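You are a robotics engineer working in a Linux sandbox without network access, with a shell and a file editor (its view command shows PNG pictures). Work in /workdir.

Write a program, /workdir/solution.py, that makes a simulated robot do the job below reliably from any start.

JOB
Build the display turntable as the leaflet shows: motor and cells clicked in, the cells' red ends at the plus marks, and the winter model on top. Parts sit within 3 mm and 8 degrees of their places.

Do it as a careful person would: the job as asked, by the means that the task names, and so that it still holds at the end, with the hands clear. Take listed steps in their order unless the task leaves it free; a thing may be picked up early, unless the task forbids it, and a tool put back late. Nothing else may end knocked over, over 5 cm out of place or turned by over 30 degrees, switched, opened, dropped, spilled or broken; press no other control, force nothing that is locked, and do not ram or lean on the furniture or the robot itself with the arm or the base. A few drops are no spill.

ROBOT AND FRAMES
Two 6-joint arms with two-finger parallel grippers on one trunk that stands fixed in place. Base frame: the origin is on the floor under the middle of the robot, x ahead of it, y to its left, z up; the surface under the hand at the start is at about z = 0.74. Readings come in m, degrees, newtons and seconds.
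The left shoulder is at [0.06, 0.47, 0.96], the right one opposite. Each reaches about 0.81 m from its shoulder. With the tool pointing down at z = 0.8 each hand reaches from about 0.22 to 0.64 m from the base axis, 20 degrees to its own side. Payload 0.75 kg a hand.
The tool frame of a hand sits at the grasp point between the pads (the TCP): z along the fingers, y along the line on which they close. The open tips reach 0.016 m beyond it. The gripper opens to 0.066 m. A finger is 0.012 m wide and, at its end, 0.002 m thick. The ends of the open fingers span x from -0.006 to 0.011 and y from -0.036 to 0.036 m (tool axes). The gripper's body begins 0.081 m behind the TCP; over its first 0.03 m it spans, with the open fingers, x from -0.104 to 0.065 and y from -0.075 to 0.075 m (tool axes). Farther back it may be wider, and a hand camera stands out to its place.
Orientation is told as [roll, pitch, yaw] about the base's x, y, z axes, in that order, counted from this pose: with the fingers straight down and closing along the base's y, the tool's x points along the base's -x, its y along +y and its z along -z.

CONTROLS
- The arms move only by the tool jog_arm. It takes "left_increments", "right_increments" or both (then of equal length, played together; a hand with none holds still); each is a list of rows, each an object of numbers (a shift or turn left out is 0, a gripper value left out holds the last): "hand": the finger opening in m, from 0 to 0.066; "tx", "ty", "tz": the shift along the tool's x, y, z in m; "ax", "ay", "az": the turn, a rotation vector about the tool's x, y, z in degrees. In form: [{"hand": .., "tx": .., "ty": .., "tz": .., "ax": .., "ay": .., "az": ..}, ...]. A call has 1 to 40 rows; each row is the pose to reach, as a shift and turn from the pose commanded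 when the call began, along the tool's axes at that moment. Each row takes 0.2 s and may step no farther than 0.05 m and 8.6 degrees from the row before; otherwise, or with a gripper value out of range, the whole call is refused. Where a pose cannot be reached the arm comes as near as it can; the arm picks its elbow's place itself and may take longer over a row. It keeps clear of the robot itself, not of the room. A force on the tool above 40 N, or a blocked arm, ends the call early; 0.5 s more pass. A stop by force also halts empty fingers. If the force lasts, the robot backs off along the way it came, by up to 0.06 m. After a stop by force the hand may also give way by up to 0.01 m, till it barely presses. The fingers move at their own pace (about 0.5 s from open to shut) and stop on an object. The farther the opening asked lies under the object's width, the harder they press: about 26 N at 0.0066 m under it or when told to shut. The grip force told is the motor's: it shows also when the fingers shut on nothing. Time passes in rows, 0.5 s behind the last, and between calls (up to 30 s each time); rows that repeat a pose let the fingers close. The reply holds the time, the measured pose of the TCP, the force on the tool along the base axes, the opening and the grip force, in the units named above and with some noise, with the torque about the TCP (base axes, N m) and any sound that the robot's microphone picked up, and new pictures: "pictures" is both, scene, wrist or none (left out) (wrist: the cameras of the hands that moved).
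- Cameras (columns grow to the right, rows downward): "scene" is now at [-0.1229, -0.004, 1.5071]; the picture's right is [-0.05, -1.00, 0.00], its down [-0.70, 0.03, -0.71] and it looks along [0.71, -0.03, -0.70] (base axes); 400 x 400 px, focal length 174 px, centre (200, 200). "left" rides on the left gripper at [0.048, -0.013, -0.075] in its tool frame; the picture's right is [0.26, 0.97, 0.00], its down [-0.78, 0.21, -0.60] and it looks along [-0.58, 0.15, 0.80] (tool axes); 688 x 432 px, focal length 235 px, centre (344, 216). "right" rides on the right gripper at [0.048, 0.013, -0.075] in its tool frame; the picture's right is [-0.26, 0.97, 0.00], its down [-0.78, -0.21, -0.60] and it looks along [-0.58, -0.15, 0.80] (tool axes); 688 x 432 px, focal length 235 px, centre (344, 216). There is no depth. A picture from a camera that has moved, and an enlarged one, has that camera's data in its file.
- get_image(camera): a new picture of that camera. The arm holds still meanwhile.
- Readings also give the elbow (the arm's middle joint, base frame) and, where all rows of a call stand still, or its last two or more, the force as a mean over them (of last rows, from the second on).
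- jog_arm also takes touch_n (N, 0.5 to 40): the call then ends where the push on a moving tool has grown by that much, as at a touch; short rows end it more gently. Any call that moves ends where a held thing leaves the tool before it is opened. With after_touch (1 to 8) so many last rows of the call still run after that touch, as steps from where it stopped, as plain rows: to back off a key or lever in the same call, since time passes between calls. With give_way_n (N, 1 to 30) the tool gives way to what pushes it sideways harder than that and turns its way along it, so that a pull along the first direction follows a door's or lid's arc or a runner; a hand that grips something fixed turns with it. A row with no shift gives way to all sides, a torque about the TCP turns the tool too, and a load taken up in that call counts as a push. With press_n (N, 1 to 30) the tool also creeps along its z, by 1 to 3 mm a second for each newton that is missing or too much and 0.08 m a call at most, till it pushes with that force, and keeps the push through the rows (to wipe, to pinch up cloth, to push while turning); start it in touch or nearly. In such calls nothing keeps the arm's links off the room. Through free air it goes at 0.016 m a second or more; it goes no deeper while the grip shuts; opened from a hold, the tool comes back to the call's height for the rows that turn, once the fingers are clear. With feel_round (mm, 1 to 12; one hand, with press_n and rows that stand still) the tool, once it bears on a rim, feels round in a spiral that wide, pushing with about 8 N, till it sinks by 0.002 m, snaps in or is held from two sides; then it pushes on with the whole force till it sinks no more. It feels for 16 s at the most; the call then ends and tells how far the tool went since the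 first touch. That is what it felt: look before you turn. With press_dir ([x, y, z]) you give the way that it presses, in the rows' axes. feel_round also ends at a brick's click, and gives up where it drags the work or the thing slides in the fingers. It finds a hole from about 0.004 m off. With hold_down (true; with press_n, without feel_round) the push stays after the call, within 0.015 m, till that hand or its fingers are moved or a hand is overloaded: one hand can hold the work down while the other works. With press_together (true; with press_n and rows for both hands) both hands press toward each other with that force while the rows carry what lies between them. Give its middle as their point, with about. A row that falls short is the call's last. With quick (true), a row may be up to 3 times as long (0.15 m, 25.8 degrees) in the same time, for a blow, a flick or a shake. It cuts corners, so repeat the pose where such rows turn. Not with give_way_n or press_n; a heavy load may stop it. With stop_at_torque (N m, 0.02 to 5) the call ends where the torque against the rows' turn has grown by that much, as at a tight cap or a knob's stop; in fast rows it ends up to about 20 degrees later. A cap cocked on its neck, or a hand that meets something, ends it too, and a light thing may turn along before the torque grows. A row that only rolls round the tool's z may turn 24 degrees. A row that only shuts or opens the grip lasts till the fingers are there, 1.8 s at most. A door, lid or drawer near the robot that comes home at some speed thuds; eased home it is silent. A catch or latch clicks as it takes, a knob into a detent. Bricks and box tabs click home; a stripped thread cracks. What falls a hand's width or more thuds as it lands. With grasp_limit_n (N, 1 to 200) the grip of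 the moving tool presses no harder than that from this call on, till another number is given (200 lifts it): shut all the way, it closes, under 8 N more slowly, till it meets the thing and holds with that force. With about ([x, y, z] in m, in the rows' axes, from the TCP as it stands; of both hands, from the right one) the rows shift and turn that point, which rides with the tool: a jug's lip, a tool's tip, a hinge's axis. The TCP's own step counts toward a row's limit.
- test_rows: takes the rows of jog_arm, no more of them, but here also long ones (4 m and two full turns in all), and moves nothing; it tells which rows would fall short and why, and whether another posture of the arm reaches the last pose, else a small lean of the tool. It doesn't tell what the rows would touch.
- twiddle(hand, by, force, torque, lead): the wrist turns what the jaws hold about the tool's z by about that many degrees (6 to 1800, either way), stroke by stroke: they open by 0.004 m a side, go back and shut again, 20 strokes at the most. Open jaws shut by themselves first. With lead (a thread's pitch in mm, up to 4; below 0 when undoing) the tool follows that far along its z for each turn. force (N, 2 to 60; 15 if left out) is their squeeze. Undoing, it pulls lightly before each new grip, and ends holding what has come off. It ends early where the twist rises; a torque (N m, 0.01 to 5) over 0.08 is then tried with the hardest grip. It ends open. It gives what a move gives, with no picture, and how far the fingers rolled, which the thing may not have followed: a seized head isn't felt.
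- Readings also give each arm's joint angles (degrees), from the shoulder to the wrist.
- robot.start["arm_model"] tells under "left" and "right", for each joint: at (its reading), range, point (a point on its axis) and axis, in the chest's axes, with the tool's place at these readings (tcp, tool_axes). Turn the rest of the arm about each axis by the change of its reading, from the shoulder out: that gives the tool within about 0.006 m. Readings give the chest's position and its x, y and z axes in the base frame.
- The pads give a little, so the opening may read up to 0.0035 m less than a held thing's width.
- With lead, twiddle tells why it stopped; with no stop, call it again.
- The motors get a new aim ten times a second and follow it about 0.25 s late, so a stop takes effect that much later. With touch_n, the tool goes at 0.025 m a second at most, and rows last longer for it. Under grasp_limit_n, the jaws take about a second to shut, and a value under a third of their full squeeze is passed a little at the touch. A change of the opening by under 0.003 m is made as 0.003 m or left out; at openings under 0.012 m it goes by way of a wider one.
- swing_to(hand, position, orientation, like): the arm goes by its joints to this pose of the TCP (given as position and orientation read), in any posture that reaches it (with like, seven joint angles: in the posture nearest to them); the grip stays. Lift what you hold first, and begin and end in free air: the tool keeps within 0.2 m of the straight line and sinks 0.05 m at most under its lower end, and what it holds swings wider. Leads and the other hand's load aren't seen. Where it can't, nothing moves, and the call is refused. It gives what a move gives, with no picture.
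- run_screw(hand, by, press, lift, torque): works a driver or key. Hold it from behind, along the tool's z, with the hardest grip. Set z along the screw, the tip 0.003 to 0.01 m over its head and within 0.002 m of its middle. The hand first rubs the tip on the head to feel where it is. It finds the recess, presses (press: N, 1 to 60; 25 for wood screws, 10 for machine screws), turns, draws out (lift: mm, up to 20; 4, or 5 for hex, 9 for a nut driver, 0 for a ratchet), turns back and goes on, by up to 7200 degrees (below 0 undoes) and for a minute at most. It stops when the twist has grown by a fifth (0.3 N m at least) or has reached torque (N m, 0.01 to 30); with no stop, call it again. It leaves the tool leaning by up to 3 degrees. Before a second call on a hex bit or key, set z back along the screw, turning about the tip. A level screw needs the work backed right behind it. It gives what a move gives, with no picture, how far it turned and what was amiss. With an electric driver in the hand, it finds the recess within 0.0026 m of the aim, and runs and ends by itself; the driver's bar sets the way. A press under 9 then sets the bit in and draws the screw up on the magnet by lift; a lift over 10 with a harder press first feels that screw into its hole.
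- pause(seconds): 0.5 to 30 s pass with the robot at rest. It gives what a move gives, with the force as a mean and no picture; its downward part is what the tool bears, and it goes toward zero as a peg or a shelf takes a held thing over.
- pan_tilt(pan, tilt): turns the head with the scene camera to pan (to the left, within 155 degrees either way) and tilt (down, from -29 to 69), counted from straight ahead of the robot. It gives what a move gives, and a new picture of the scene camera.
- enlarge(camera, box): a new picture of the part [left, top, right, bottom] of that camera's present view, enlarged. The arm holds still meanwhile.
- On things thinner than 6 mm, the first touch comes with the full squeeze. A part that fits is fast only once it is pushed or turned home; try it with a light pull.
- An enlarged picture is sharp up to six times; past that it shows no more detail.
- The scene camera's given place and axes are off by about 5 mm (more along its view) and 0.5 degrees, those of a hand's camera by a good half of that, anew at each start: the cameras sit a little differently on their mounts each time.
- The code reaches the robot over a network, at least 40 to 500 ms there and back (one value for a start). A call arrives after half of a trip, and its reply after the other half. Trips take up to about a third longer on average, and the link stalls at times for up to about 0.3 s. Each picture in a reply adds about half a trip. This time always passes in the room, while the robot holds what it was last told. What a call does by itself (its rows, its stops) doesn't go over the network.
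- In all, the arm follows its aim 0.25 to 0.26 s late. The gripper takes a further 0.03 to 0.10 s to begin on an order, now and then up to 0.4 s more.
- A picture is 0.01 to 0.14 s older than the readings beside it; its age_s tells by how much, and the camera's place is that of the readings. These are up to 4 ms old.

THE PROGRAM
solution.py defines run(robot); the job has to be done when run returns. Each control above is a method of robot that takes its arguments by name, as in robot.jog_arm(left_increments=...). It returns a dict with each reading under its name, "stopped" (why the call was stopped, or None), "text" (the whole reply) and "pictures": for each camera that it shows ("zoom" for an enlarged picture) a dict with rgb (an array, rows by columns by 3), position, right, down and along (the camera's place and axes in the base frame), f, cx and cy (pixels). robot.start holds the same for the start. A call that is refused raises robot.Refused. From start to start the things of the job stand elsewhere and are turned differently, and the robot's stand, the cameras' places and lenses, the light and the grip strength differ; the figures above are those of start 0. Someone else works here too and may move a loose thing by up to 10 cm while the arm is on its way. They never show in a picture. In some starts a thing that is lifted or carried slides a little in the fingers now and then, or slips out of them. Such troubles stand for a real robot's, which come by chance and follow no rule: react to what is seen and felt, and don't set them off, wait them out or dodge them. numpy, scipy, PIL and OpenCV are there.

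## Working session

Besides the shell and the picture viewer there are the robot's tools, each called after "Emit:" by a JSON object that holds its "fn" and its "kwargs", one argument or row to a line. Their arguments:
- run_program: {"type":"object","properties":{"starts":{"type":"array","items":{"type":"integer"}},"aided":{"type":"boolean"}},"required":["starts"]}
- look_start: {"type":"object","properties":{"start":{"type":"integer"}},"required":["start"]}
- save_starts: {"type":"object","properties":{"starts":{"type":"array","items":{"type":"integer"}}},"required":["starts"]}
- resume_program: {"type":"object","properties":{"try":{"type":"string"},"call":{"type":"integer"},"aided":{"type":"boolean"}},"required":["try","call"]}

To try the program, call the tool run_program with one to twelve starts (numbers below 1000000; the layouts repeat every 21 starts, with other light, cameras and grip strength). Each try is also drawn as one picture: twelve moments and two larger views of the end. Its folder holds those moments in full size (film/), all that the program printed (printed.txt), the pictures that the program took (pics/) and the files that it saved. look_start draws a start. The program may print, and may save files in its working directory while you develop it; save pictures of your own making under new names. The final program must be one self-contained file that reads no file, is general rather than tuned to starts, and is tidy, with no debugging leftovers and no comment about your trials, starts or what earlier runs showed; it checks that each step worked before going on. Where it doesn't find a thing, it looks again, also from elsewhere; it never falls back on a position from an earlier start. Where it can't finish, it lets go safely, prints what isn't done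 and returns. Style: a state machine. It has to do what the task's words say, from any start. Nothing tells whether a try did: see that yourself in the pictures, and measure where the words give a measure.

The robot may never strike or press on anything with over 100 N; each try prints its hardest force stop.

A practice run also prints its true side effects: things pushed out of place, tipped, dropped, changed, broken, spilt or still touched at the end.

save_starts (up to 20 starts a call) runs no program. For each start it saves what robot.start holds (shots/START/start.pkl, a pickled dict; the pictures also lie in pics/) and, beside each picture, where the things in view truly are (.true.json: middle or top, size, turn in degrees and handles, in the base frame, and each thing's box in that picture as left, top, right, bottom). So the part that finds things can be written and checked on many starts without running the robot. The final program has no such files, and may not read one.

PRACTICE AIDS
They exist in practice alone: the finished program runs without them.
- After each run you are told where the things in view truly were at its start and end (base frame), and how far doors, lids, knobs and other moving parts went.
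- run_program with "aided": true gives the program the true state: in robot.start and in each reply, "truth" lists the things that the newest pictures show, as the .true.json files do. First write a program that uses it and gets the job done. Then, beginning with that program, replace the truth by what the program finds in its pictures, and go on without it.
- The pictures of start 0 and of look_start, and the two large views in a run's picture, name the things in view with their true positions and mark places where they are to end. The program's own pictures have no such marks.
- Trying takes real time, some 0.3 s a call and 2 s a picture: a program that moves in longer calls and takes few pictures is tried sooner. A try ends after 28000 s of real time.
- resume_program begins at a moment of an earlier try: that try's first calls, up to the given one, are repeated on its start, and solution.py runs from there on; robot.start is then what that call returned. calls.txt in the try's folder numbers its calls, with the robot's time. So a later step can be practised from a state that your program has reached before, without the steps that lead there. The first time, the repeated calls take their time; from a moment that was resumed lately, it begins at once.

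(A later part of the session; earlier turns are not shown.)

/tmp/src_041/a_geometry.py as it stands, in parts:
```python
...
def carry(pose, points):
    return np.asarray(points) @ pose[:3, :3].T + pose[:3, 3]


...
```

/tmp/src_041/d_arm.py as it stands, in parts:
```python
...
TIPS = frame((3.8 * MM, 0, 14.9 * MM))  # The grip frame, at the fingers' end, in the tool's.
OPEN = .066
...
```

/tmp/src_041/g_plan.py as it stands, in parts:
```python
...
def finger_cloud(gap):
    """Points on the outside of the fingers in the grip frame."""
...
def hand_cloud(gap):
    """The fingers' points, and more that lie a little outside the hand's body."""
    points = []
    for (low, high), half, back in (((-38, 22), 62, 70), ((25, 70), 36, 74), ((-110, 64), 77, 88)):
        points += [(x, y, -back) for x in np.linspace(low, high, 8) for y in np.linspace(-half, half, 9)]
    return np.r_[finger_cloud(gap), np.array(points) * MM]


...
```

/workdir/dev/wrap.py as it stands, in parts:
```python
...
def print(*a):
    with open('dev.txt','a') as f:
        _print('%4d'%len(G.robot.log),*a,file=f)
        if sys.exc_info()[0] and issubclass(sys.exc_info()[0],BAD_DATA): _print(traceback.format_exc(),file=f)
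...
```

```bash
cd /workdir; cat src/f_survey.py src/e_parts.py
```

```text
# ---------------------------------------------------------------- the table

CORNER, EXTENT = np.array([.17, .60]), (690, 1240)  # The near left corner of the map, and its size in millimetres.
UNKNOWN = .03  # The height that is assumed for an unknown thing.


def disc(radius):
    return cv2.getStructuringElement(cv2.MORPH_ELLIPSE, (2 * int(radius) + 1,) * 2)


def averaged(image, radius, inner=0):
    """The mean over a disc or a ring round each pixel."""
    ring = disc(radius) > (np.pad(disc(inner), radius - inner) if inner else 0)
    return cv2.filter2D(image, -1, ring / ring.sum())


def table_points(table):
    columns, rows = np.meshgrid(*map(np.arange, EXTENT))
    return np.dstack([CORNER[0] + columns * MM, CORNER[1] - rows * MM, np.full(rows.shape, table)])


def mosaic(robot, table, correction):
    """The table as the scene camera sees it, put together from enlargements and redrawn as from straight above."""
    picture = robot.pan_tilt(pan=0, tilt=48)['pictures']['scene']
    gains = grey_gains(picture['rgb'])
    whole = View(picture, shifted(camera_pose(picture), correction), gains)
    view, points = overhead(whole.pose[:3, 3], table, CORNER, EXTENT), table_points(table)
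    pixels = whole.project(points)
    coarse = sample(whole.image, pixels)
    total, weights = coarse * 1e-3, np.full(EXTENT[::-1], 1e-3)
    size, wanted = whole.size[0] * max(whole.f / 900, 1 / 6), pixels[::10, ::10].reshape(-1, 2)
    wanted = wanted[whole.inside(wanted, 1)]
    bands = int(np.ptp(wanted[:, 1]) / (size - 2)) + 1
    borders = np.linspace(wanted[:, 1].min(), wanted[:, 1].max(), bands + 1)
    for top, first, last in zip(np.linspace(borders[0], borders[-1] - size, bands), borders, borders[1:]):
        across = wanted[(wanted[:, 1] >= first) & (wanted[:, 1] <= last), 0]
        for left in np.linspace(across.min(), across.max() - size, int(np.ptp(across) / (size - 2)) + 1):
            corner = np.clip([left, top], 0, whole.size - size)
            picture = robot.enlarge(camera='scene', box=np.r_[corner, corner + size].tolist())['pictures']['zoom']
            tile = View(picture, shifted(camera_pose(picture), correction), gains)
            pixels = tile.project(points)
            weight, fine = np.clip(np.minimum(pixels, tile.size - 1 - pixels).min(2), 0, 15), sample(tile.image, pixels)
            total += fine * (weight[..., None] * np.median((coarse[weight > 0] + 1) / (fine[weight > 0] + 1), 0))
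            weights += weight
    view.image = evened(total / weights[..., None])
    return view


def from_above(view, table):
    """The table as a hand's camera sees it, redrawn as from straight above and blank where it is not seen."""
    above, pixels = overhead(view.pose[:3, 3], table, CORNER, EXTENT), view.project(table_points(table))
    hidden = cv2.dilate((Drawing(view, []).nearness > 0).astype(np.uint8), disc(8))
    image, shown = sample(view.image, pixels), view.inside(pixels) & (sample(hidden, pixels) == 0)
    image[~shown] = np.median(image[shown], 0)
    above.image = evened(image)
    return above


def evened(image):
    """The picture with the table's own slow shading and tint taken out."""
    u, v = np.meshgrid(*(np.linspace(-1, 1, n) for n in image.shape[1::-1]))
    terms = np.dstack([u ** i * v ** j for i in range(3) for j in range(4)])
    some, logs = terms[::8, ::8], np.log(cv2.blur(image, (5, 5))[::8, ::8] + 1)
    ground = np.median(logs, (0, 1))
    for tolerance in (.4, .25, .15, .12):
        miss = logs - ground
        plain = (np.abs(miss.mean(2)) < tolerance) & (np.ptp(miss, axis=2) < tolerance / 4)
        factors = np.linalg.solve(some[plain].T @ some[plain] + np.eye(12), some[plain].T @ (logs[plain] - 5))
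        ground = 5 + some @ factors
    return (image * PAINTS['table'] / np.exp(5 + terms @ factors)).astype(np.float32)


class Survey:
    """Finds the things on the table, and the clutter between them, in a view from above.

    The doubted things are earlier finds that the hands did not confirm."""

    def __init__(self, view, table, doubted):
        self.view, self.table, self.doubted = view, table, doubted
        self.known, self.base, self.leaflet = [], None, 0.
        smooth = cv2.GaussianBlur(view.image, (0, 0), 1) + 4
        self.level = smooth.mean(2) / PAINTS['table'][0]
        self.tint = smooth / smooth.mean(2, keepdims=True) - 1
        self.grain = np.abs(cv2.GaussianBlur(np.log(self.level), (0, 0), 3) - np.log(self.level))
        self.warm = warm(smooth) * 1.
        self.open = np.ones(self.level.shape, bool)

    def take_stock(self, done):
        """The platter, and all parts but those of the steps done."""
        things = self.find(PLATTER, 1)
        self.base = None if COVER in done else next(iter(self.find(BASE, 1)), None)
        self.leaflet = self.find_leaflet()
        self.open &= self.leaflet == 0
        if self.base:
            self.open |= self.silhouette(self.base)
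            self.explain([Thing(step.kind, self.base.pose @ step.seat) for step in done], 3)
        for kind in (MODEL, LARGE_GEAR, CELL, ROLLER, SMALL_GEAR, MOTOR):
            things += self.find(kind, kind.count - sum(step.kind is kind for step in done))
        if self.base:
            self.open &= ~self.silhouette(self.base)
        return things

    def explain(self, things, margin=1):
        """Takes what these things cover out of the search."""
        for thing in things:
            self.known.append(thing.body)
            self.open &= ~self.silhouette(thing, margin)

    def silhouette(self, thing, margin=1):
        return cv2.dilate((Drawing(self.view, [thing.body]).nearness > 0).astype(np.uint8), disc(margin)) > 0

    def ground(self, place):
        """The height of what a thing at this place lies on."""
        in_base = self.base and norm(place[:2] - self.base.pose[:2, 3]) < BASE.radius - .008
        return self.table + FLOOR * bool(in_base)

    def cue(self, kind):
        """How much the surroundings of each pixel look like this kind; also the height at which they do."""
        if kind is BASE:
            dark = (self.open & (self.level < .45)) * 1.
            return averaged(dark, 98, 80) - averaged(dark, 116, 103), .012
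        if kind is MODEL:
            alike = np.clip(self.grain / .06, 0, 1) * (norm(self.tint) < .15) * (self.level > .4)
        else:
            tint = COLOURS[PAINT[kind.cue]] / COLOURS[PAINT[kind.cue]].mean() - 1
            along = self.tint @ tint / (tint @ tint)
            aside = norm(self.tint - along[..., None] * tint) / norm(tint)
            pure = np.clip(2 - 4 * aside / np.maximum(along, .1), 0, 1)
            alike = np.clip(3 * along - 1.2, 0, 1) * pure * (along < 2.5)
        patches = {MODEL: (35, .03), PLATTER: (80, .021), MOTOR: (5, .021), CELL: (9, .009)}
        radius, height = patches.get(kind, (.8 * kind.radius / MM, .009))
        strength = averaged(alike * self.open, radius)
        if kind is MOTOR:  # A fallen one may hide its pinion, and the wooden rests have the pinion's colour.
            grainy = np.clip(self.grain / .06, 0, 1) * self.open
            lone = averaged(grainy, 14) - 5 * averaged(grainy, 34, 24)
            strength = np.maximum(strength, lone / 2) * (1 - averaged(self.warm, 20)) ** 3
        return strength, height

    def find(self, kind, count):
        """Tries the likeliest spots for so many things of a kind, and keeps those whose shape fits best."""
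        if not count:
            return []
        strength, height = self.cue(kind)
        radius = {MODEL: .048, BASE: .025, PLATTER: .025, CELL: .022, MOTOR: .02}.get(kind, .014)
        found, kept = [], []
        for _ in range(count + 5):
            _, best, _, pixel = cv2.minMaxLoc(strength)
            if best < .12 or sum(thing.score > .8 for thing in kept) >= count:
                break
            cv2.circle(strength, pixel, int(min(kind.radius / MM + 5, 22 + .6 * kind.radius / MM)), 0, -1)
            ground = self.ground(self.view.on_level(np.array(pixel), self.table + FLOOR + height))
            place = self.view.on_level(np.array(pixel), ground + height) - Z * height
            backdrop = Drawing(self.view.around(place + Z * height, kind.radius + radius + .035), self.known)
            sighting = kind.recognise(backdrop, place, radius)
            doubts = sum(other.kind is kind and apart(other.pose, sighting.pose) < .015 for other in self.doubted)
            found.append(Thing(kind, sighting.pose, sighting.score - .1 * doubts))
            kept = []
            for thing in sorted(found, key=lambda thing: -thing.score):
                distinct = all(norm(thing.middle - other.middle) > .012 for other in kept)
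                if thing.score > .5 and distinct and len(kept) < count:
                    kept.append(thing)
        self.explain(kept)
        return kept

    def foreground(self):
        """What is neither table nor one of the things."""
        odd = (norm(self.tint) > .045) | (self.grain > .07) | (self.level < .4)
        unexplained = cv2.erode(self.open.astype(np.uint8), disc(4))
        odd = cv2.morphologyEx(odd.astype(np.uint8) & unexplained, cv2.MORPH_CLOSE, disc(2))
        return cv2.morphologyEx(ndimage.binary_fill_holes(odd).astype(np.uint8), cv2.MORPH_OPEN, disc(4))

    def find_leaflet(self):
        """Heights of what stands at the far side, taken as a card that leans back from its foot."""
        _, labels, stats, _ = cv2.connectedComponentsWithStats(self.foreground())
        wide = [label for label in np.unique(labels[:, -20:]) if label and
                stats[label, cv2.CC_STAT_AREA] > 5000 and stats[label, cv2.CC_STAT_LEFT] > EXTENT[0] / 2]
        behind = np.maximum.accumulate(cv2.dilate(np.isin(labels, wide).astype(np.uint8), disc(4)), axis=1)
        return np.minimum(np.cumsum(behind, axis=1) * 2 * MM, .3)

    def clutter(self):
        """Heights of everything but the things: the wooden rests are low, anything else may not be."""
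        wooden = cv2.blur(self.warm, (25, 25)) > .2
        odd, tops = self.foreground(), self.view.project(table_points(self.table + .01))
        return np.maximum(self.leaflet, odd * np.where(wooden, .011 * sample(odd, tops), UNKNOWN)).astype(np.float32)


# ---------------------------------------------------------------- parts

PITCHES = -44, *range(-48, 49, 8), 44


@dataclass
class Hold:
    """Where the fingers take a part, in its own frame, and how far the hand may lean to seat it so.

    They close on the width at the height and come down to the lowest point at most.  The hand may be
    spun about the part's z, shifted along its x, and pitched about the line on which the fingers close.
    Taken as a ball, the part counts as lying level, however it is tilted."""
    width: float
    height: float
    lowest: float
    spins: tuple = (0,)
    cost: float = 0.
    lean: float = 24
    shifts: tuple = (0,)
    pitches: tuple = PITCHES
    as_ball: bool = False

    @property
    def opening(self):
        return min(OPEN, (self.width + 12) * MM)

    def poses(self, pitch, roll=0.):
        """The grip frames, as deep as the open fingers' lowest corner allows; from the side, just past the middle."""
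        corner = 5 * abs(np.sin(pitch)) + self.opening / MM / 2 * abs(np.sin(roll))
        depth = min((self.height - self.lowest - corner) / np.cos(pitch) / np.cos(roll), 12)
        depth = depth if abs(pitch) < 50 * DEG else 5.5
        lean = frame(Z * self.height * MM, turn(Y * pitch) @ TOOL_DOWN) @ frame(Z * depth * MM)
        return [spot(shift, 0, 0, spin) @ lean for shift in self.shifts for spin in self.spins] if depth > 1.8 else []


@dataclass
class Grip:
    """A hold with the hand leaning in one way, and the turns of the part that it serves for."""
    hold: Hold
    pose: np.ndarray
    twins: list
    pitch: float
    cost: float


@dataclass(eq=False)
class Kind:
    """A sort of part.

    It is round about its axis, looks the same when turned by its flips, and may come to rest tipped by its
    tumbles.  The cue is the paint that gives it away.  It is plainly seen from the score plain on; creases
    tells whether edges within one paint show on it, and gauged whether its size in a picture is reliable."""
    name: str
    shape: Shape
    cue: str
    count: int
    axis: np.ndarray
    holds: list
    tumbles: tuple = ()
    flips: tuple = (0,)
    weight: float = 0.
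    blur: float = 0.
    creases: bool = False
    plain: float = .75
    gauged: bool = True

    def __post_init__(self):
        self.faint = .69 * self.plain
        self.radius = norm(self.shape.corners[:, :2]).max()
        self.middle = Z * (self.shape.corners[:, 2].max() + self.shape.corners[:, 2].min()) / 2

    @property
    def twins(self):
        """Turns that leave the part as it is, as far as they matter to the hand."""
        if self.axis is X:
            return turns(X, (0, -8, 8, -16, 16))
        return turns(Z, range(0, 360, 15) if self.axis is Z else (0,))

    @property
    def grips(self):
        grips = []
        for hold in self.holds:
            for pitch, roll in itertools.product(hold.pitches, (0, 8, 16) if self.axis is X else (0,)):
                twins = turns(X, {roll, -roll}) if self.axis is X else self.twins
                cost = hold.cost + ((abs(pitch) + 1.5 * roll) / 10 + (pitch / 25) ** 2) * (hold.pitches is PITCHES)
                grips += [Grip(hold, pose, twins, pitch, cost) for pose in hold.poses(pitch * DEG, roll * DEG)]
        return sorted(grips, key=lambda grip: grip.cost)

    def aligned(self, pose, like):
        """Of the poses that look the same as this one, the nearest to another."""
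        pose = max((pose @ flip for flip in turns(Z, self.flips)), key=lambda each: each[:3, 0] @ like[:3, 0])
        if self.axis is X:
            return pose @ frame(rotation=turn(X * np.arctan2(-pose[2, 1], pose[2, 2])))
        if self.axis is Z and pose[:3, 2] @ like[:3, 2] > 0:
            return frame(pose[:3, 3], turn(between(like[:3, 2], pose[:3, 2])) @ like[:3, :3])
        return pose

    def stance(self, tipped=0):
        """Its pose on the ground, tipped by so many degrees, with its middle over the origin."""
        rotation = turn(Y * tipped * DEG)
        return frame(-np.r_[rotation[:2] @ self.middle, (self.shape.corners @ rotation[2]).min()], rotation)

    def round_from_above(self, pose):
        return self.axis is Z and abs(pose[2, 2]) > .99

    def lying(self, place, tipped=0):
        """The poses that it may have at this place on the ground."""
        stance = self.stance(tipped)
        yaws = (0,) if self.round_from_above(stance) else range(0, 360, 12)
        return [flat(*place, yaw * DEG) @ stance for yaw in yaws]

    def search(self, backdrop, poses, radius):
        return [search(backdrop, self.shape, poses, radius, self.blur, self.creases and poses[0][2, 2] < .9).pose]

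    def fit(self, backdrop, pose, deviation):
        return fit(backdrop, self.shape, pose, pose, deviation, self.blur, creases=self.creases)

    def locate(self, backdrop, poses, radius, propped=False):
        """The best sighting near the poses: as they lie or, if it may be propped up, raised or tilted.

        From close by, the size of a plainly seen part tells its height."""
        deviation = spread([.1, .1, .1 if self.round_from_above(poses[0]) else 10], [10, 10, .05])
        level = best_of(self.fit(backdrop, pose, deviation) for pose in self.search(backdrop, poses, radius))
        raised = self.fit(backdrop, level.pose, np.maximum(deviation, spread(.1, 5)))
        close = norm(backdrop.view.pose[:3, 3] - level.pose[:3, 3]) < .2
        if close and self.gauged and raised.score > max(level.score - .04, self.plain) and \
                abs(raised.pose[2, 3] - level.pose[2, 3]) < 9 * MM:
            level = raised
        best = raised if raised.score > level.score + .08 else level
        tilted = self.fit(backdrop, best.pose, np.maximum(deviation, spread([8, 8, .1], 5)))
        best = tilted if tilted.score > best.score + (1 - self.plain) / 2 else best
        pose = best.pose if propped and best.pose[2, 3] > level.pose[2, 3] - 4 * MM else level.pose
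        return Sighting(self.aligned(pose, pose), best.score)

    def recognise(self, backdrop, place, radius, propped=False):
        """The best sighting near a place on the ground, in whatever stance."""
        proper = self.locate(backdrop, self.lying(place), radius, propped)
        if proper.score > .85 or not self.tumbles:
            return proper
        tumbled = best_of(self.locate(backdrop, self.lying(place, each), radius, propped) for each in self.tumbles)
        return tumbled if tumbled.score > proper.score + .1 else proper


class Model(Kind):
    """Is found by its markings instead of its edges."""

    def __post_init__(self):
        super().__post_init__()
        self.markings = Camouflage(self.shape)

    def search(self, backdrop, poses, radius):
        return self.markings.search(backdrop, poses, radius)

    def fit(self, backdrop, pose, deviation):
        return self.markings.fit(backdrop, pose, deviation)


class Motor(Kind):
    def locate(self, backdrop, poses, radius, propped=False):
        """Its edges are weak, so the brass also has to be just where it is expected."""
        sighting = super().locate(backdrop, poses, radius, propped)
        drawing = backdrop.including(self.shape, sighting.pose)
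        own = drawing.owner > 0
        seen, expected = warm(backdrop.view.image[own]), drawing.paint[own] == PAINT['brass']
        wrong = (seen != expected).sum() / (seen.size + 1)
        overlap = (seen & expected).sum() / ((seen | expected).sum() + 9)
        return replace(sighting, score=sighting.score - 1.5 * max(wrong - .1, 0) + .15 * overlap)


ACROSS, LENGTHWISE, NEVER = (0, 180), (90, 270), -1


def askew(angles, *degrees):
    return [angle + side * each for each in degrees for angle in angles for side in (1, -1)]


BASE = Kind('base', base_shape(), 'dark', 1, None, [Hold(8, 42, 33, range(0, 360, 20))], weight=4)
PLATTER = Kind('platter', platter_shape(), 'felt', 1, Z, [Hold(36, 31, 24.5)], weight=1.5)
MODEL = Model('model', model_shape(), 'winter', 1, None,
              [Hold(50, 33, 24, LENGTHWISE), Hold(54, 33, 24, askew(LENGTHWISE, 20), 6, NEVER)],
              weight=.5, plain=.62, gauged=False)
LARGE_GEAR = Kind('large gear', gear_shape(28.85, 9, 4.3, 'white'), 'white', 1, Z,
                  [Hold(18, 11.5, 6.8, lean=16), Hold(18, 12, 6.2, cost=4, lean=NEVER)], (180,), blur=MM)
SMALL_GEAR = Kind('small gear', gear_shape(17.6, 7, 3.2, 'yellow'), 'yellow', 1, Z,
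                  [Hold(14, 11.5, 6.8, lean=16), Hold(14, 12, 6.2, cost=4, lean=NEVER)], (180,), blur=MM)
CELL = Kind('cell', cell_shape(), 'green', 2, X,
            [Hold(14, 0, -5.2, ACROSS), Hold(50, 0, -5.5, LENGTHWISE, 2, NEVER),
             Hold(14, 0, -5.2, ACROSS, 4, NEVER, (-9, 9, -17, 17)), Hold(15, 0, -5.5, askew(ACROSS, 22), 5, NEVER),
             Hold(14, 0, -2.7, ACROSS, 7, NEVER, (0, -9, 9, -17, 17))], blur=.5 * MM)
ROLLER = Kind('roller', roller_shape(), 'orange', 3, X,
              [Hold(18, 0, -5.2, ACROSS), Hold(19, 0, -7, LENGTHWISE + ACROSS, 2, NEVER),
               Hold(19, 0, -7, askew(ACROSS, 30, 60), 5, NEVER),
               Hold(19, 0, -7, range(0, 360, 15), 24, NEVER, as_ball=True),
               Hold(19, 0, -2.7, range(0, 360, 30), 26, NEVER, as_ball=True)],
              (55,), ACROSS, blur=.25 * MM, creases=True, plain=.68)
MOTOR = Motor('motor', motor_shape(), 'brass', 1, Z,
              [Hold(24, 15, 10.5), Hold(24, 11, 2, cost=3, lean=NEVER),
               Hold(24, 9, 0, cost=12, lean=NEVER, pitches=askew([0], 56, 64, 72, 88, 104, 120))],
              (90, 132), blur=.8 * MM, creases=True, plain=.62, gauged=False)
SMALL = (CELL, MOTOR, LARGE_GEAR, SMALL_GEAR, ROLLER)


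@dataclass(eq=False)
class Step:
    """One part's seat in the base's frame; the heights over it at which the part first can touch and is guided."""
    kind: Kind
    seat: np.ndarray
    entry: float
    guided: float
    clicks: bool = False

    @property
    def seats(self):
        return [self.seat @ flip @ twin for flip in turns(Z, self.kind.flips) for twin in self.kind.twins]


STEPS = [*(Step(CELL, spot(0, y, 8.6), 12.7 * MM, 8.5 * MM, clicks=True) for y in BAYS),
         Step(MOTOR, spot(*RING, .5), 6.4 * MM, 3.5 * MM, clicks=True),
         Step(LARGE_GEAR, spot(0, 0, 18), 32 * MM, 26 * MM),
         Step(SMALL_GEAR, spot(*POST, 18), 15 * MM, 10 * MM),
         *(Step(ROLLER, spot(0, 0, 0, degrees) @ spot(72, 0, 27), 12.4 * MM, 4 * MM) for degrees in FORKS),
         Step(PLATTER, spot(0, 0, 18), 19 * MM, 4 * MM),
         Step(MODEL, spot(0, 0, 39), 16 * MM, 10 * MM)]
COVER = STEPS[-2]


@dataclass(eq=False)
class Thing:
    """A part, or the base, at its pose."""
    kind: Kind
    pose: np.ndarray
    score: float = 1.

    @property
    def body(self):
        return self.kind.shape, self.pose

    @property
    def middle(self):
        return carry(self.pose, self.kind.middle)
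```

```bash
cd /workdir; cat src/a_geometry.py src/d_arm.py; cat /tmp/an.py; cat dev/mk.sh dev/s.sh
```

```text
"""Builds the display turntable in the leaflet's order: cells, motor, gears, rollers, platter, model.

The scene camera finds the things, the hand cameras fit their shapes, and a state machine (Builder,
at the end of the file) fetches, seats and checks one part after the other.  Poses are 4 x 4 matrices;
lengths are metres and angles radians, except in the shapes and holds, which are in millimetres and degrees.
"""
import contextlib
import copy
import enum
import itertools
from dataclasses import dataclass, field, replace

import cv2
import numpy as np
from scipy import ndimage, optimize
from scipy.spatial import ConvexHull

MM, DEG = 1e-3, np.pi / 180
X, Y, Z = np.eye(3)
TOOL_DOWN = np.diag([-1., 1., -1.])


class Trouble(Exception):
    """A step did not work; the state machine decides what to do about it."""


BAD_DATA = ValueError, IndexError, cv2.error  # What an empty or senseless picture may cause.


# ---------------------------------------------------------------- geometry

def turn(vector):
    return cv2.Rodrigues(np.array(vector, float))[0]


def turn_vector(rotation):
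    return cv2.Rodrigues(np.ascontiguousarray(rotation))[0].ravel()


def turns(axis, degrees):
    return [frame(rotation=turn(axis * angle * DEG)) for angle in degrees]


def frame(place=(0, 0, 0), rotation=np.eye(3)):
    pose = np.eye(4)
    pose[:3, :3], pose[:3, 3] = rotation, place
    return pose


def flat(x, y, z=0., yaw=0.):
    return frame((x, y, z), turn(Z * yaw))


def inverse(pose):
    return frame(-pose[:3, :3].T @ pose[:3, 3], pose[:3, :3].T)


def carry(pose, points):
    return np.asarray(points) @ pose[:3, :3].T + pose[:3, 3]


def nudged(pose, change):
    """The pose turned about its own origin by change[:3] and shifted by change[3:], in the outer axes."""
    return frame(pose[:3, 3] + change[3:6], turn(change[:3]) @ pose[:3, :3])


def shifted(pose, shift):
    return frame(pose[:3, 3] + shift, pose[:3, :3])


def difference(pose, origin):
    """The change that nudges the origin to the pose."""
    return np.r_[turn_vector(pose[:3, :3] @ origin[:3, :3].T), pose[:3, 3] - origin[:3, 3]]


def norm(vector):
    return np.linalg.norm(vector, axis=-1)


def unit(vector):
    return vector / np.maximum(norm(vector), 1e-12)[..., None]


def heading(vector):
    return np.arctan2(vector[1], vector[0])


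def wrapped(angle):
    return (angle + np.pi) % (2 * np.pi) - np.pi


def between(a, b):
    """The shortest rotation vector that takes direction a to direction b."""
    cross = np.cross(a, b)
    return unit(cross) * np.arctan2(norm(cross), a @ b)


def apart(pose, other):
    """The level distance between two poses."""
    return norm(pose[:2, 3] - other[:2, 3])


def spread(degrees, millimetres):
    """Standard deviations of a pose: three turns and three shifts."""
    return np.r_[np.broadcast_to(degrees, 3) * DEG, np.broadcast_to(millimetres, 3) * MM]


# ---------------------------------------------------------------- arms

JOINTS = [0, 1, 3, 4, 5, 6]  # Those of the seven readings that change.
WRIST = [3, 4, 5]
TIPS = frame((3.8 * MM, 0, 14.9 * MM))  # The grip frame, at the fingers' end, in the tool's.
OPEN = .066
# How far each joint's aim lies from its reading as it turns down or up; this is learnt on, within a range.
SLACK = np.radians([[-.17, -1.9, -.7, -.12, -.25, -.15], [.15, -.3, .1, .12, .15, .15]])
SLACK_RANGE = np.radians([.3, 1, .6, .4, .5, .4])
EASY_RANGE = np.radians([[-172, -45, 18, -102, 10, -172], [172, 90, 157, 102, 117, 172]])
EASY_STRETCH = .593
STIFFNESS = np.array([100, 265, 300, 100, 120, 100])  # N m a radian


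def read_pose(reply, side):
    roll, pitch, yaw = np.radians(reply[side + '_orientation'])
    return frame(reply[side + '_position'], turn(Z * yaw) @ turn(Y * pitch) @ turn(X * roll) @ TOOL_DOWN)


class Arm:
    """One arm, steered by its joints.  Its poses are those of the grip frame, corrected by the calibration."""

    def __init__(self, robot, side):
        self.robot, self.side, self.sign = robot, side, 1 if side == 'left' else -1
        start, model = robot.start, robot.start['arm_model'][side]
        chest = frame(start['chest position'], np.array(start['chest axes'], float).T)
        self.zero = np.radians(model['at'])[JOINTS]
        self.points = carry(chest, np.array(model['point'])[JOINTS])
        self.axes = unit(np.array(model['axis'])[JOINTS] @ chest[:3, :3].T)
        self.tool = chest @ frame(model['tcp'], turn(turn_vector(np.array(model['tool_axes'], float).T)))
        self.range = np.radians(model['range'])[JOINTS]
        self.limits = np.clip(self.range + [-.3 * DEG, .3 * DEG], *EASY_RANGE[..., None])
        self.shoulder = self.points[1]
        self.nominal_mount = inverse(read_pose(start, side)) @ camera_pose(start['pictures'][side])
        self.mount, self.offsets = self.nominal_mount, np.zeros(6)
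        self.grip_in_camera = inverse(self.mount) @ TIPS
        self.gains = grey_gains(start['pictures'][side]['rgb'])
        self.slack, self.held, self.load = SLACK.copy(), np.eye(4), 0.
        self.clicked, self.failed_picks = False, []
        self.take(start)
        self.lose_aim()

    def chain(self, joints):
        """The tool's pose as the motors tell it, and how it changes with each joint."""
        rotation, shift, axes, points = np.eye(3), np.zeros(3), np.empty((6, 3)), np.empty((6, 3))
        for i in range(6):
            axes[i], points[i] = rotation @ self.axes[i], rotation @ self.points[i] + shift
            rotation = rotation @ turn(self.axes[i] * (joints[i] - self.zero[i]))
            shift = points[i] - rotation @ self.points[i]
        pose = frame(shift, rotation) @ self.tool
        return pose, np.c_[axes, np.cross(axes, pose[:3, 3] - points)].T

    def unchain(self, pose, joints):
        """The joints near these that put the tool at the pose, or None."""
        for _ in range(25):
            now, slopes = self.chain(joints)
            miss = difference(pose, now)
            if np.abs(miss).max() < 2e-5:
                return joints
            step = np.linalg.solve(slopes.T @ slopes + 1e-6 * np.eye(6), slopes.T @ miss)
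            joints = joints + step / max(1, np.abs(step).max() / .5)
        return None

    def camera(self, joints):
        return self.chain(joints + self.offsets)[0] @ self.mount

    def pose_at(self, joints):
        return self.camera(joints) @ self.grip_in_camera

    @property
    def pose(self):
        return self.pose_at(self.joints)

    def stretch(self, pose):
        """The distance from the shoulder to the wrist at this pose."""
        return norm(pose[:3, 3] - .215 * pose[:3, 2] - self.shoulder)

    def solve(self, pose, near=None):
        """The joint readings that give this pose, or None where it is out of easy reach."""
        tool = pose @ inverse(self.mount @ self.grip_in_camera)
        if near is None:
            wrist = tool[:3, 3] - .2 * tool[:3, 2] - self.shoulder
            if norm(wrist) > .62:
                return None
            near = np.radians([0, 30, 80, 0, 70, 0])
            for joint in (0, 5):
                now, slopes = self.chain(near)
                angle = heading(wrist) - heading(now[:3, 3] - self.shoulder) if joint == 0 else \
                    heading(tool[:3, 1]) - heading(now[:3, 1])
                near[joint] += wrapped(angle) * np.sign(slopes[2, joint])
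        joints = self.unchain(tool, near + self.offsets)
        if joints is None:
            return None
        joints = wrapped(joints - self.offsets)
        return joints if ((joints > self.limits[:, 0]) & (joints < self.limits[:, 1])).all() else None

    def take(self, reply):
        """Takes in the readings of a reply."""
        rough = np.radians(reply[self.side + '_joint angles'])[JOINTS]
        fine = self.unchain(read_pose(reply, self.side), rough)
        self.joints = rough if fine is None or np.abs(fine - rough).max() > DEG else fine
        self.gap, self.force = reply[self.side + '_finger_gap'], np.array(reply[self.side + '_contact_force'])
        self.reply = reply
        self.listen(reply)

    def listen(self, reply):
        self.clicked = self.clicked or any(word in str(reply.get('heard')) for word in ('snap', 'click'))

    def lose_aim(self):
        """The commanded pose is only guessed from now till the next swing."""
        self.aim, self.adrift = self.joints + self.slack.mean(0), True

    def wait(self):
        self.take(self.robot.pause(seconds=.5))

    def swing(self, joints):
        """An absolute move in free air, after which the commanded pose is known."""
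        tool = self.chain(joints)[0]
        r = tool[:3, :3] @ TOOL_DOWN.T
        angles = np.degrees([np.arctan2(r[2, 1], r[2, 2]), -np.arcsin(r[2, 0]), np.arctan2(r[1, 0], r[0, 0])])
        self.take(self.robot.swing_to(hand=self.side, position=tool[:3, 3].tolist(), orientation=angles.tolist(),
                                      like=np.insert(np.degrees(joints), 2, 0).tolist()))
        self.aim, self.adrift = joints, False
        self.check_arrival()

    def check_arrival(self):
        if self.reply['stopped'] or 'out of reach' in self.reply['text']:
            self.lose_aim()
            raise Trouble(f"the {self.side} arm did not arrive: {self.reply['stopped'] or 'out of reach'}")

    def command(self, aims, gap=None):
        """Plays joint aims as rows."""
        dense, last = [], self.aim
        for aim in np.clip(aims, *(self.range + [.1 * DEG, -.1 * DEG]).T):
            speeds = np.array([self.chain(joints)[1] @ (aim - last) for joints in np.linspace(last, aim, 3)])
            count = int(max(norm(speeds[:, :3]).max() / (7.5 * DEG), norm(speeds[:, 3:]).max() / .044)) + 1
            dense += list(np.linspace(last, aim, count + 1)[1:])
            last = aim
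        hand = {} if gap is None else {'hand': gap}
        for begin in range(0, len(dense), 40):
            origin, rows = inverse(self.chain(self.aim)[0]), []
            for aim in dense[begin:begin + 40]:
                step = origin @ self.chain(aim)[0]
                values = np.r_[step[:3, 3], np.degrees(turn_vector(step[:3, :3]))].tolist()
                rows.append(dict(zip(('tx', 'ty', 'tz', 'ax', 'ay', 'az'), values), **hand))
            self.take(self.robot.jog_arm(**{self.side + '_increments': rows}))
            self.aim = aim
            self.check_arrival()

    def lead(self, joints, force):
        """How far the soft joints' aims must lie ahead for the hand to exert this force."""
        return self.chain(joints)[1][3:].T @ force / STIFFNESS

    def follow(self, path, gap=None, learn=False, extra=0.):
        """Moves through joint readings, each joint led by the lag that its friction needs that way."""
        lag = np.clip(self.aim - self.joints - self.lead(self.joints, Z * self.load), *self.slack)
        last, aims = self.joints, []
        for joints in path:
            way = np.where(np.abs(joints - last) > .03 * DEG, np.sign(joints - last), 0)
            lag = np.where(way > 0, self.slack[1], np.where(way < 0, self.slack[0], lag))
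            aims.append(joints + lag + extra + self.lead(joints, Z * self.load))
            last = joints
        self.command(aims, gap)
        if learn:
            lesson = np.repeat((.4, .25), 3) * np.clip(last - self.joints, -.5 * DEG, .5 * DEG)
            slack = self.slack + np.where(way == [[-1], [1]], lesson, 0)
            self.slack = np.clip(slack, SLACK - SLACK_RANGE, SLACK + SLACK_RANGE)
            self.slack[0] = self.slack.min(0)

    def line(self, pose, stride=.03, near=False):
        """Joint readings along the straight way to a pose."""
        goal = self.solve(pose, self.joints if near else None)
        if goal is None:
            raise Trouble(f'a place is out of the {self.side} arm\'s reach')
        start = self.pose[:3, 3]
        count = int(max(norm(pose[:3, 3] - start) / stride, np.abs(goal - self.joints).max() / (6.5 * DEG))) + 1
        path = []
        for share in np.arange(1, count) / count:
            joints = self.joints + share * (goal - self.joints)
            facing = self.pose_at(joints)[:3, :3]
            straight = self.solve(frame(start + share * (pose[:3, 3] - start), facing), joints)
            path.append(joints if straight is None else straight)
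        return path + [goal]

    def move(self, pose, gap=None, stride=.03):
        self.follow(self.line(pose, stride), gap)

    def miss(self, goal, joints=None):
        """How far what is held (or the fingers' end) stands from the goal."""
        return difference(self.pose_at(self.joints if joints is None else joints) @ self.held, goal)

    def approximate(self, goal, joints, free):
        """The joints, changed only in the free ones, that bring what is held nearest to the goal."""
        joints, here = joints.copy(), self.pose_at(joints) @ self.held
        weights = np.array([.02, .02, .02, 1, 1, 1 in free])
        slopes = np.array([self.miss(here, joints + step) / 1e-3 for step in np.eye(6)[free] * 1e-3]).T
        bounds = np.array([np.minimum(self.limits[:, 0], joints), np.maximum(self.limits[:, 1], joints)])[:, free]
        for _ in range(4):
            wanted = -self.miss(goal, joints) * weights
            joints[free] += optimize.lsq_linear(slopes * weights[:, None], wanted, bounds - joints[free], 'bvls').x
        return joints

    def nudge(self, goal, leeway, share=1., **options):
        """A small move, by that share of the height, that spares the sticky joints within the leeway in height."""
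        for free in (WRIST, [1] + WRIST, [1, 2] + WRIST, [0, 1, 2] + WRIST):
            joints = self.approximate(goal, self.joints, free)
            left = self.miss(goal, joints)
            if norm(left[:3]) < 1.6 * DEG and abs(left[5]) < leeway:
                break
        if share < 1:
            joints = self.approximate(goal, self.joints + share * (joints - self.joints), WRIST)
        rows = 2 + int(share * norm(self.miss(goal)[3:]) / .005)
        self.follow(np.linspace(self.joints, joints, rows + 1)[1:], **options)

    def settle(self, goal, within=1.5 * MM, leeway=2.5 * MM):
        """Corrects in free air till the goal is met."""
        for _ in range(6):
            miss = self.miss(goal)
            if norm(miss[3:5]) < within and abs(miss[5]) < leeway and norm(miss[:3]) < 2 * DEG:
                return
            self.nudge(goal, leeway, learn=True)

    def over(self, pose, height, near=None):
        """The pose raised to this height or as far as the arm reaches; None if that is next to nothing."""
        poses = (shifted(pose, Z * step) for step in np.arange(height - pose[2, 3], 4 * MM, -5 * MM))
        return next((each for each in poses if self.solve(each, near) is not None), None)

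    def rise(self, height):
        """Goes straight up to this height of the fingers' end, or as far as the arm reaches."""
        for _ in range(3):
            goal = self.over(self.pose, height, self.joints)
            if goal is None:
                break
            self.follow(self.line(goal, .008, near=True))
        if self.adrift:
            self.swing(self.aim)

    def sink(self, goal, depth=0., step=3 * MM, guided=-np.inf):
        """Goes down over the goal in small steps, to that depth or till it bears; gives the height left.

        Below the height from which it is guided, it no longer steers sideways."""
        stalls, idle = 0, max(self.force[2], 2)
        for _ in range(60):
            miss = self.miss(goal)
            height = miss[5]
            if height < MM - depth or stalls > 3 or stalls > 1 and self.force[2] > idle + 7:
                break
            target = shifted(goal, miss[3:] * (1, 1, 0) * (height < guided) - Z * depth)
            self.nudge(target, .5 * MM, min(step / (height + depth), 1), extra=np.eye(6)[1] * stalls * .3 * DEG)
            stalls = stalls + 1 if height - self.miss(goal)[5] < .6 * MM else max(stalls - 1, 0)
        return self.miss(goal)[5]

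    def press(self, force):
        """Pushes straight down, giving way sideways, till it feels that force or hears a click."""
        for _ in range(8):
            if self.clicked or self.force[2] > force - 2:
                return
            change = self.force * (.7, .7, 0) - Z * min(force - self.force[2], 8)
            try:
                self.command(np.linspace(self.aim, self.aim + self.lead(self.joints, change), 4)[1:])
            except Trouble:
                return

    def relax(self):
        self.follow([self.joints])

    def grip(self, gap):
        self.command([self.aim], gap)

    def look(self, at=None, zoom=1.):
        """A new picture of the hand's camera, enlarged round a point."""
        if at is None:
            reply = self.robot.get_image(camera=self.side)
        else:
            whole = View(self.robot.start['pictures'][self.side], self.camera(self.joints), self.gains)
            half = whole.size / zoom / 2
            middle = np.clip(whole.project(at), half, whole.size - half)
            reply = self.robot.enlarge(camera=self.side, box=np.r_[middle - half, middle + half].tolist())
        self.listen(reply)
        picture = reply['pictures'][self.side if at is None else 'zoom']
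        joints = self.unchain(camera_pose(picture) @ inverse(self.nominal_mount), self.joints)
        self.joints = self.joints if joints is None else joints
        view = View(picture, self.camera(self.joints), self.gains)
        view.screens = [(hand_shape(self.gap), self.grip_in_camera)]
        return view


class Calibration:
    """A Kalman filter over both arms' joint offsets and camera mounts, the base's place and the table's height."""

    def __init__(self, arms, table):
        self.arms, self.mounts = arms, [arm.mount for arm in arms]
        self.state = np.r_[np.zeros(27), table]
        arm = np.r_[np.array([1.5, .6, .6, 2.5, 2.5, 2.5]) * DEG, spread(.3, 1.2)]
        self.covariance = np.diag(np.r_[arm, arm, 0, 0, 0, 2 * MM] ** 2)
        self.drift = np.diag(np.r_[np.tile(np.r_[np.full(6, .02 * DEG), spread(.01, .03)], 2), np.zeros(4)] ** 2)

    @property
    def table(self):
        return self.state[27]

    @staticmethod
    def base_in(state):
        return flat(state[24], state[25], state[27] + FLOOR, state[26])

    @property
    def base(self):
        return self.base_in(self.state)

    def base_moved(self, pose):
        self.state[24:27] = pose[0, 3], pose[1, 3], heading(pose[:3, 0])
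        self.covariance[24:27], self.covariance[:, 24:27] = 0, 0
        self.covariance[24:27, 24:27] = np.diag([.05, .05, .3]) ** 2

    def update(self, arm, view, sighting):
        """Takes in one sight of the base, unless it is too surprising; tells whether it did."""
        index, base_in_camera = self.arms.index(arm), inverse(view.pose) @ sighting.pose
        axes = np.kron(np.eye(2), view.pose[:3, :3])
        noise = np.diag(spread(.12, .3) ** 2) + 2 * axes.T @ sighting.covariance @ axes

        def miss(state):
            own = state[12 * index:12 * index + 12]
            camera = arm.chain(arm.joints + own[:6])[0] @ nudged(self.mounts[index], own[6:])
            return difference(inverse(camera) @ self.base_in(state), base_in_camera)

        covariance, state = self.covariance + self.drift, self.state
        for _ in range(3):
            slopes = np.array([(miss(state + step) - miss(state - step)) / 2e-3 for step in np.eye(28) * 1e-3]).T
            innovation = slopes @ (state - self.state) - miss(state)
            doubt = np.linalg.inv(slopes @ covariance @ slopes.T + noise)
            gain = covariance @ slopes.T @ doubt
            state = self.state + gain @ innovation
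        expected = innovation @ doubt @ innovation < 8 ** 2
        if expected:
            self.state, self.covariance = state, covariance - gain @ slopes @ covariance
            for each, mount, own in zip(self.arms, self.mounts, state[:24].reshape(2, 12)):
                each.offsets, each.mount = own[:6], nudged(mount, own[6:])
        return expected
exec(open('/workdir/dev/rs.py').read())
import re,collections
out=pickle.load(open('/workdir/runs/042_start0/probe.pkl','rb')); T=collections.defaultdict(list); data=[]
for side,y,gap,z,lean,yaw,R,xs,t in out:
    m=re.search(r'\(row (\d+): (.*?);',t)
    if not m: v='  ok' if 'REFUSED' not in t else ' REF'
    elif 'body' in m.group(2) and int(m.group(1))>1: v='%4d'%round(xs[int(m.group(1))-2]*1e3); data.append((side,gap,frame((xs[int(m.group(1))-2],y,z),R)))
    else: v='  j'+(m.group(2)[6] if 'joint' in m.group(2) else '?')
    T[side,y,gap,z,lean].append(v)
if __name__=='__main__':
  for k,v in T.items(): print('%-5s y%.2f g%.3f z%.3f l%2d'%k,''.join(v))
cd /workdir; cat src/*.py dev/dbg.py dev/wrap.py "$@" > solution.py; python3 -c "exec(open('/workdir/solution.py').read())"
python3 dev/sum.py "$@" | grep -v '^ *\[[0-9]* [a-z_]*: test drop\] *$' | cut -c1-170 | awk '{k=$0; sub(/^ *\[[0-9]+ /,"",k); sub(/ t=.*/,"",k); c[k]++; if($0 ~ /^0/){delete c}; if(c[k]<=2)print}'
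```

```bash
cd /workdir; cat dev/rs.py; cat > /tmp/an2.py <<'EOF'
exec(open('/tmp/an.py').read().replace("__name__=='__main__'","False"))
import numpy as np
for g in (OPEN,):
    rows=[]
    for side,gap,tool in data:
        pose=tool@TIPS
        p=carry(pose,finger_cloud(OPEN))
        room=(p[:, ::2]-np.array([.177,.83])).max(1).min()
        cam=carry(tool,[.048,-.013 if side=='left' else .013,-.075])
        body=carry(pose,hand_cloud(OPEN))
        rb=(body[:, ::2]-np.array([.177,.83])).max(1).min()
        rows.append((room*1e3,cam[0]*1e3,cam[2]*1e3,rb*1e3,tool[2,3]*1e3,gap*1e3))
    rows=np.array(rows); print(len(rows))
    o=rows[np.argsort(-rows[:,0])]
    np.set_printoptions(precision=0,suppress=True,linewidth=200)
    print(o[:40]); print(np.percentile(rows[:,0],[0,10,25,50,75,90]))
EOF
python3 /tmp/an2.py
```

```text
import sys,time; sys.path.insert(0,'/workdir/dev')
exec(open('/workdir/dev/sv.py').read())
KINDS=list(NAMES.values())
class R:
    Refused=KeyError
def load(f,s=0):
    r=R(); r.start=pickle.load(open(f'/workdir/shots/{s}/start.pkl','rb')); b=Builder(r); d=pickle.load(open(f,'rb'))
    for a,x in zip(b.arms,d['arms']): a.__dict__.update(x)
    c=b.calibration; c.state,c.covariance,c.mounts=d['cal']; b.correction=d['correction']; b.calibrated=True
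    b.loose=[Thing(KINDS[k],p) for k,p in d['loose']]; b.clutter=cv2.imdecode(d['clutter'],-1).astype(np.float32)/1e4; b.done=[STEPS[i] for i in d['done']]; b.clicked=[STEPS[i] for i in d['clicked']]; b.inspected=d['inspected']
    return b
def why(b,thing):
    rel=b.relief(without=[thing]); rows=[]
    for g in thing.kind.grips:
        for arm in b.arms:
            for tw in g.twins:
                p=thing.pose@tw@g.pose
                if arm.stretch(p)<.62 and arm.solve(p) is not None: rows.append((round(arm.stretch(p),3),round(g.cost,1),g.hold.width,g.pitch,arm.side,[round(rel.room(carry(p,hand_cloud(g.hold.opening)),m)*1e3,1) for m in (1,3,6)],arm.solve(shifted(p,Z*.05)) is not None))
    return rows
def why2(b,thing,n=14):
    rel=b.relief(without=[thing]); rows=[]
    for arm in b.arms:
        lim=arm.limits.copy(); arm.limits=np.radians([[-180,180]]*6)
        for g in thing.kind.grips:
            for tw in g.twins:
                p=thing.pose@tw@g.pose
                if arm.stretch(p)<.605 and arm.solve(p) is not None:
                    r=rel.room(carry(p,hand_cloud(g.hold.opening)),1)*1e3
                    if r>-3: rows.append('%.3f w%d p%d %s room %.1f %s'%(arm.stretch(p),g.hold.width,g.pitch,arm.side,r,np.degrees(arm.solve(p)).round(1)))
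        arm.limits=lim
    print('\n'.join(sorted(rows)[:n]))
def last(run): return max(glob.glob(f'/workdir/runs/{run}/state*.pkl'),key=lambda f:int(f.split('state')[-1][:-4]))
267
[[ 38. 187. 820. -16. 745.  66.]
 [ 38. 187. 820. -16. 745.  66.]
 [ 38. 187. 820. -16. 745.  30.]
 [ 38. 187. 820. -16. 745.  66.]
 [ 16. 268. 820. -12. 745.  66.]
 [ 16. 268. 820. -12. 745.  30.]
 [ 16. 268. 820. -12. 745.  66.]
 [ 16. 268. 820. -12. 745.  66.]
 [  9. 268. 820.   1. 745.  66.]
 [  9. 242. 820.   1. 745.  66.]
 [  9. 268. 820.   1. 745.  30.]
 [  9. 242. 820.   1. 745.  30.]
 [  9. 242. 820.   1. 745.  66.]
 [  9. 268. 820.   1. 745.  66.]
 [  9. 242. 820.   1. 745.  66.]
 [  9. 268. 820.   1. 745.  66.]
 [  7. 253. 860.   7. 785.  66.]
 [  6. 270. 820. -12. 745.  66.]
 [  6. 270. 820. -12. 745.  66.]
 [  6. 270. 820. -12. 745.  30.]
 [  6. 270. 820. -12. 745.  66.]
 [  5. 258. 820. -12. 745.  66.]
 [  5. 258. 820. -12. 745.  30.]
 [  5. 258. 820. -12. 745.  66.]
 [  5. 255. 875.   5. 800.  30.]
 [  5. 255. 875.   5. 800.  66.]
 [  5. 255. 875.   5. 800.  66.]
 [  4. 256. 845.   4. 785.  66.]
 [  4. 263. 848.   4. 785.  66.]
 [  4. 243. 875.   4. 800.  66.]
 [  4. 243. 875.   4. 800.  66.]
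 [  4. 243. 875.   4. 800.  30.]
 [  4. 215. 820. -12. 745.  30.]
 [  4. 237. 820. -12. 745.  66.]
 [  4. 237. 820. -12. 745.  66.]
 [  4. 215. 820. -12. 745.  66.]
 [  4. 237. 820. -12. 745.  66.]
 [  4. 215. 820. -12. 745.  66.]
 [  4. 215. 820. -12. 745.  66.]
 [  4. 237. 820. -12. 745.  30.]]
[-17.  -8.  -6.  -4.   1.   4.]
```

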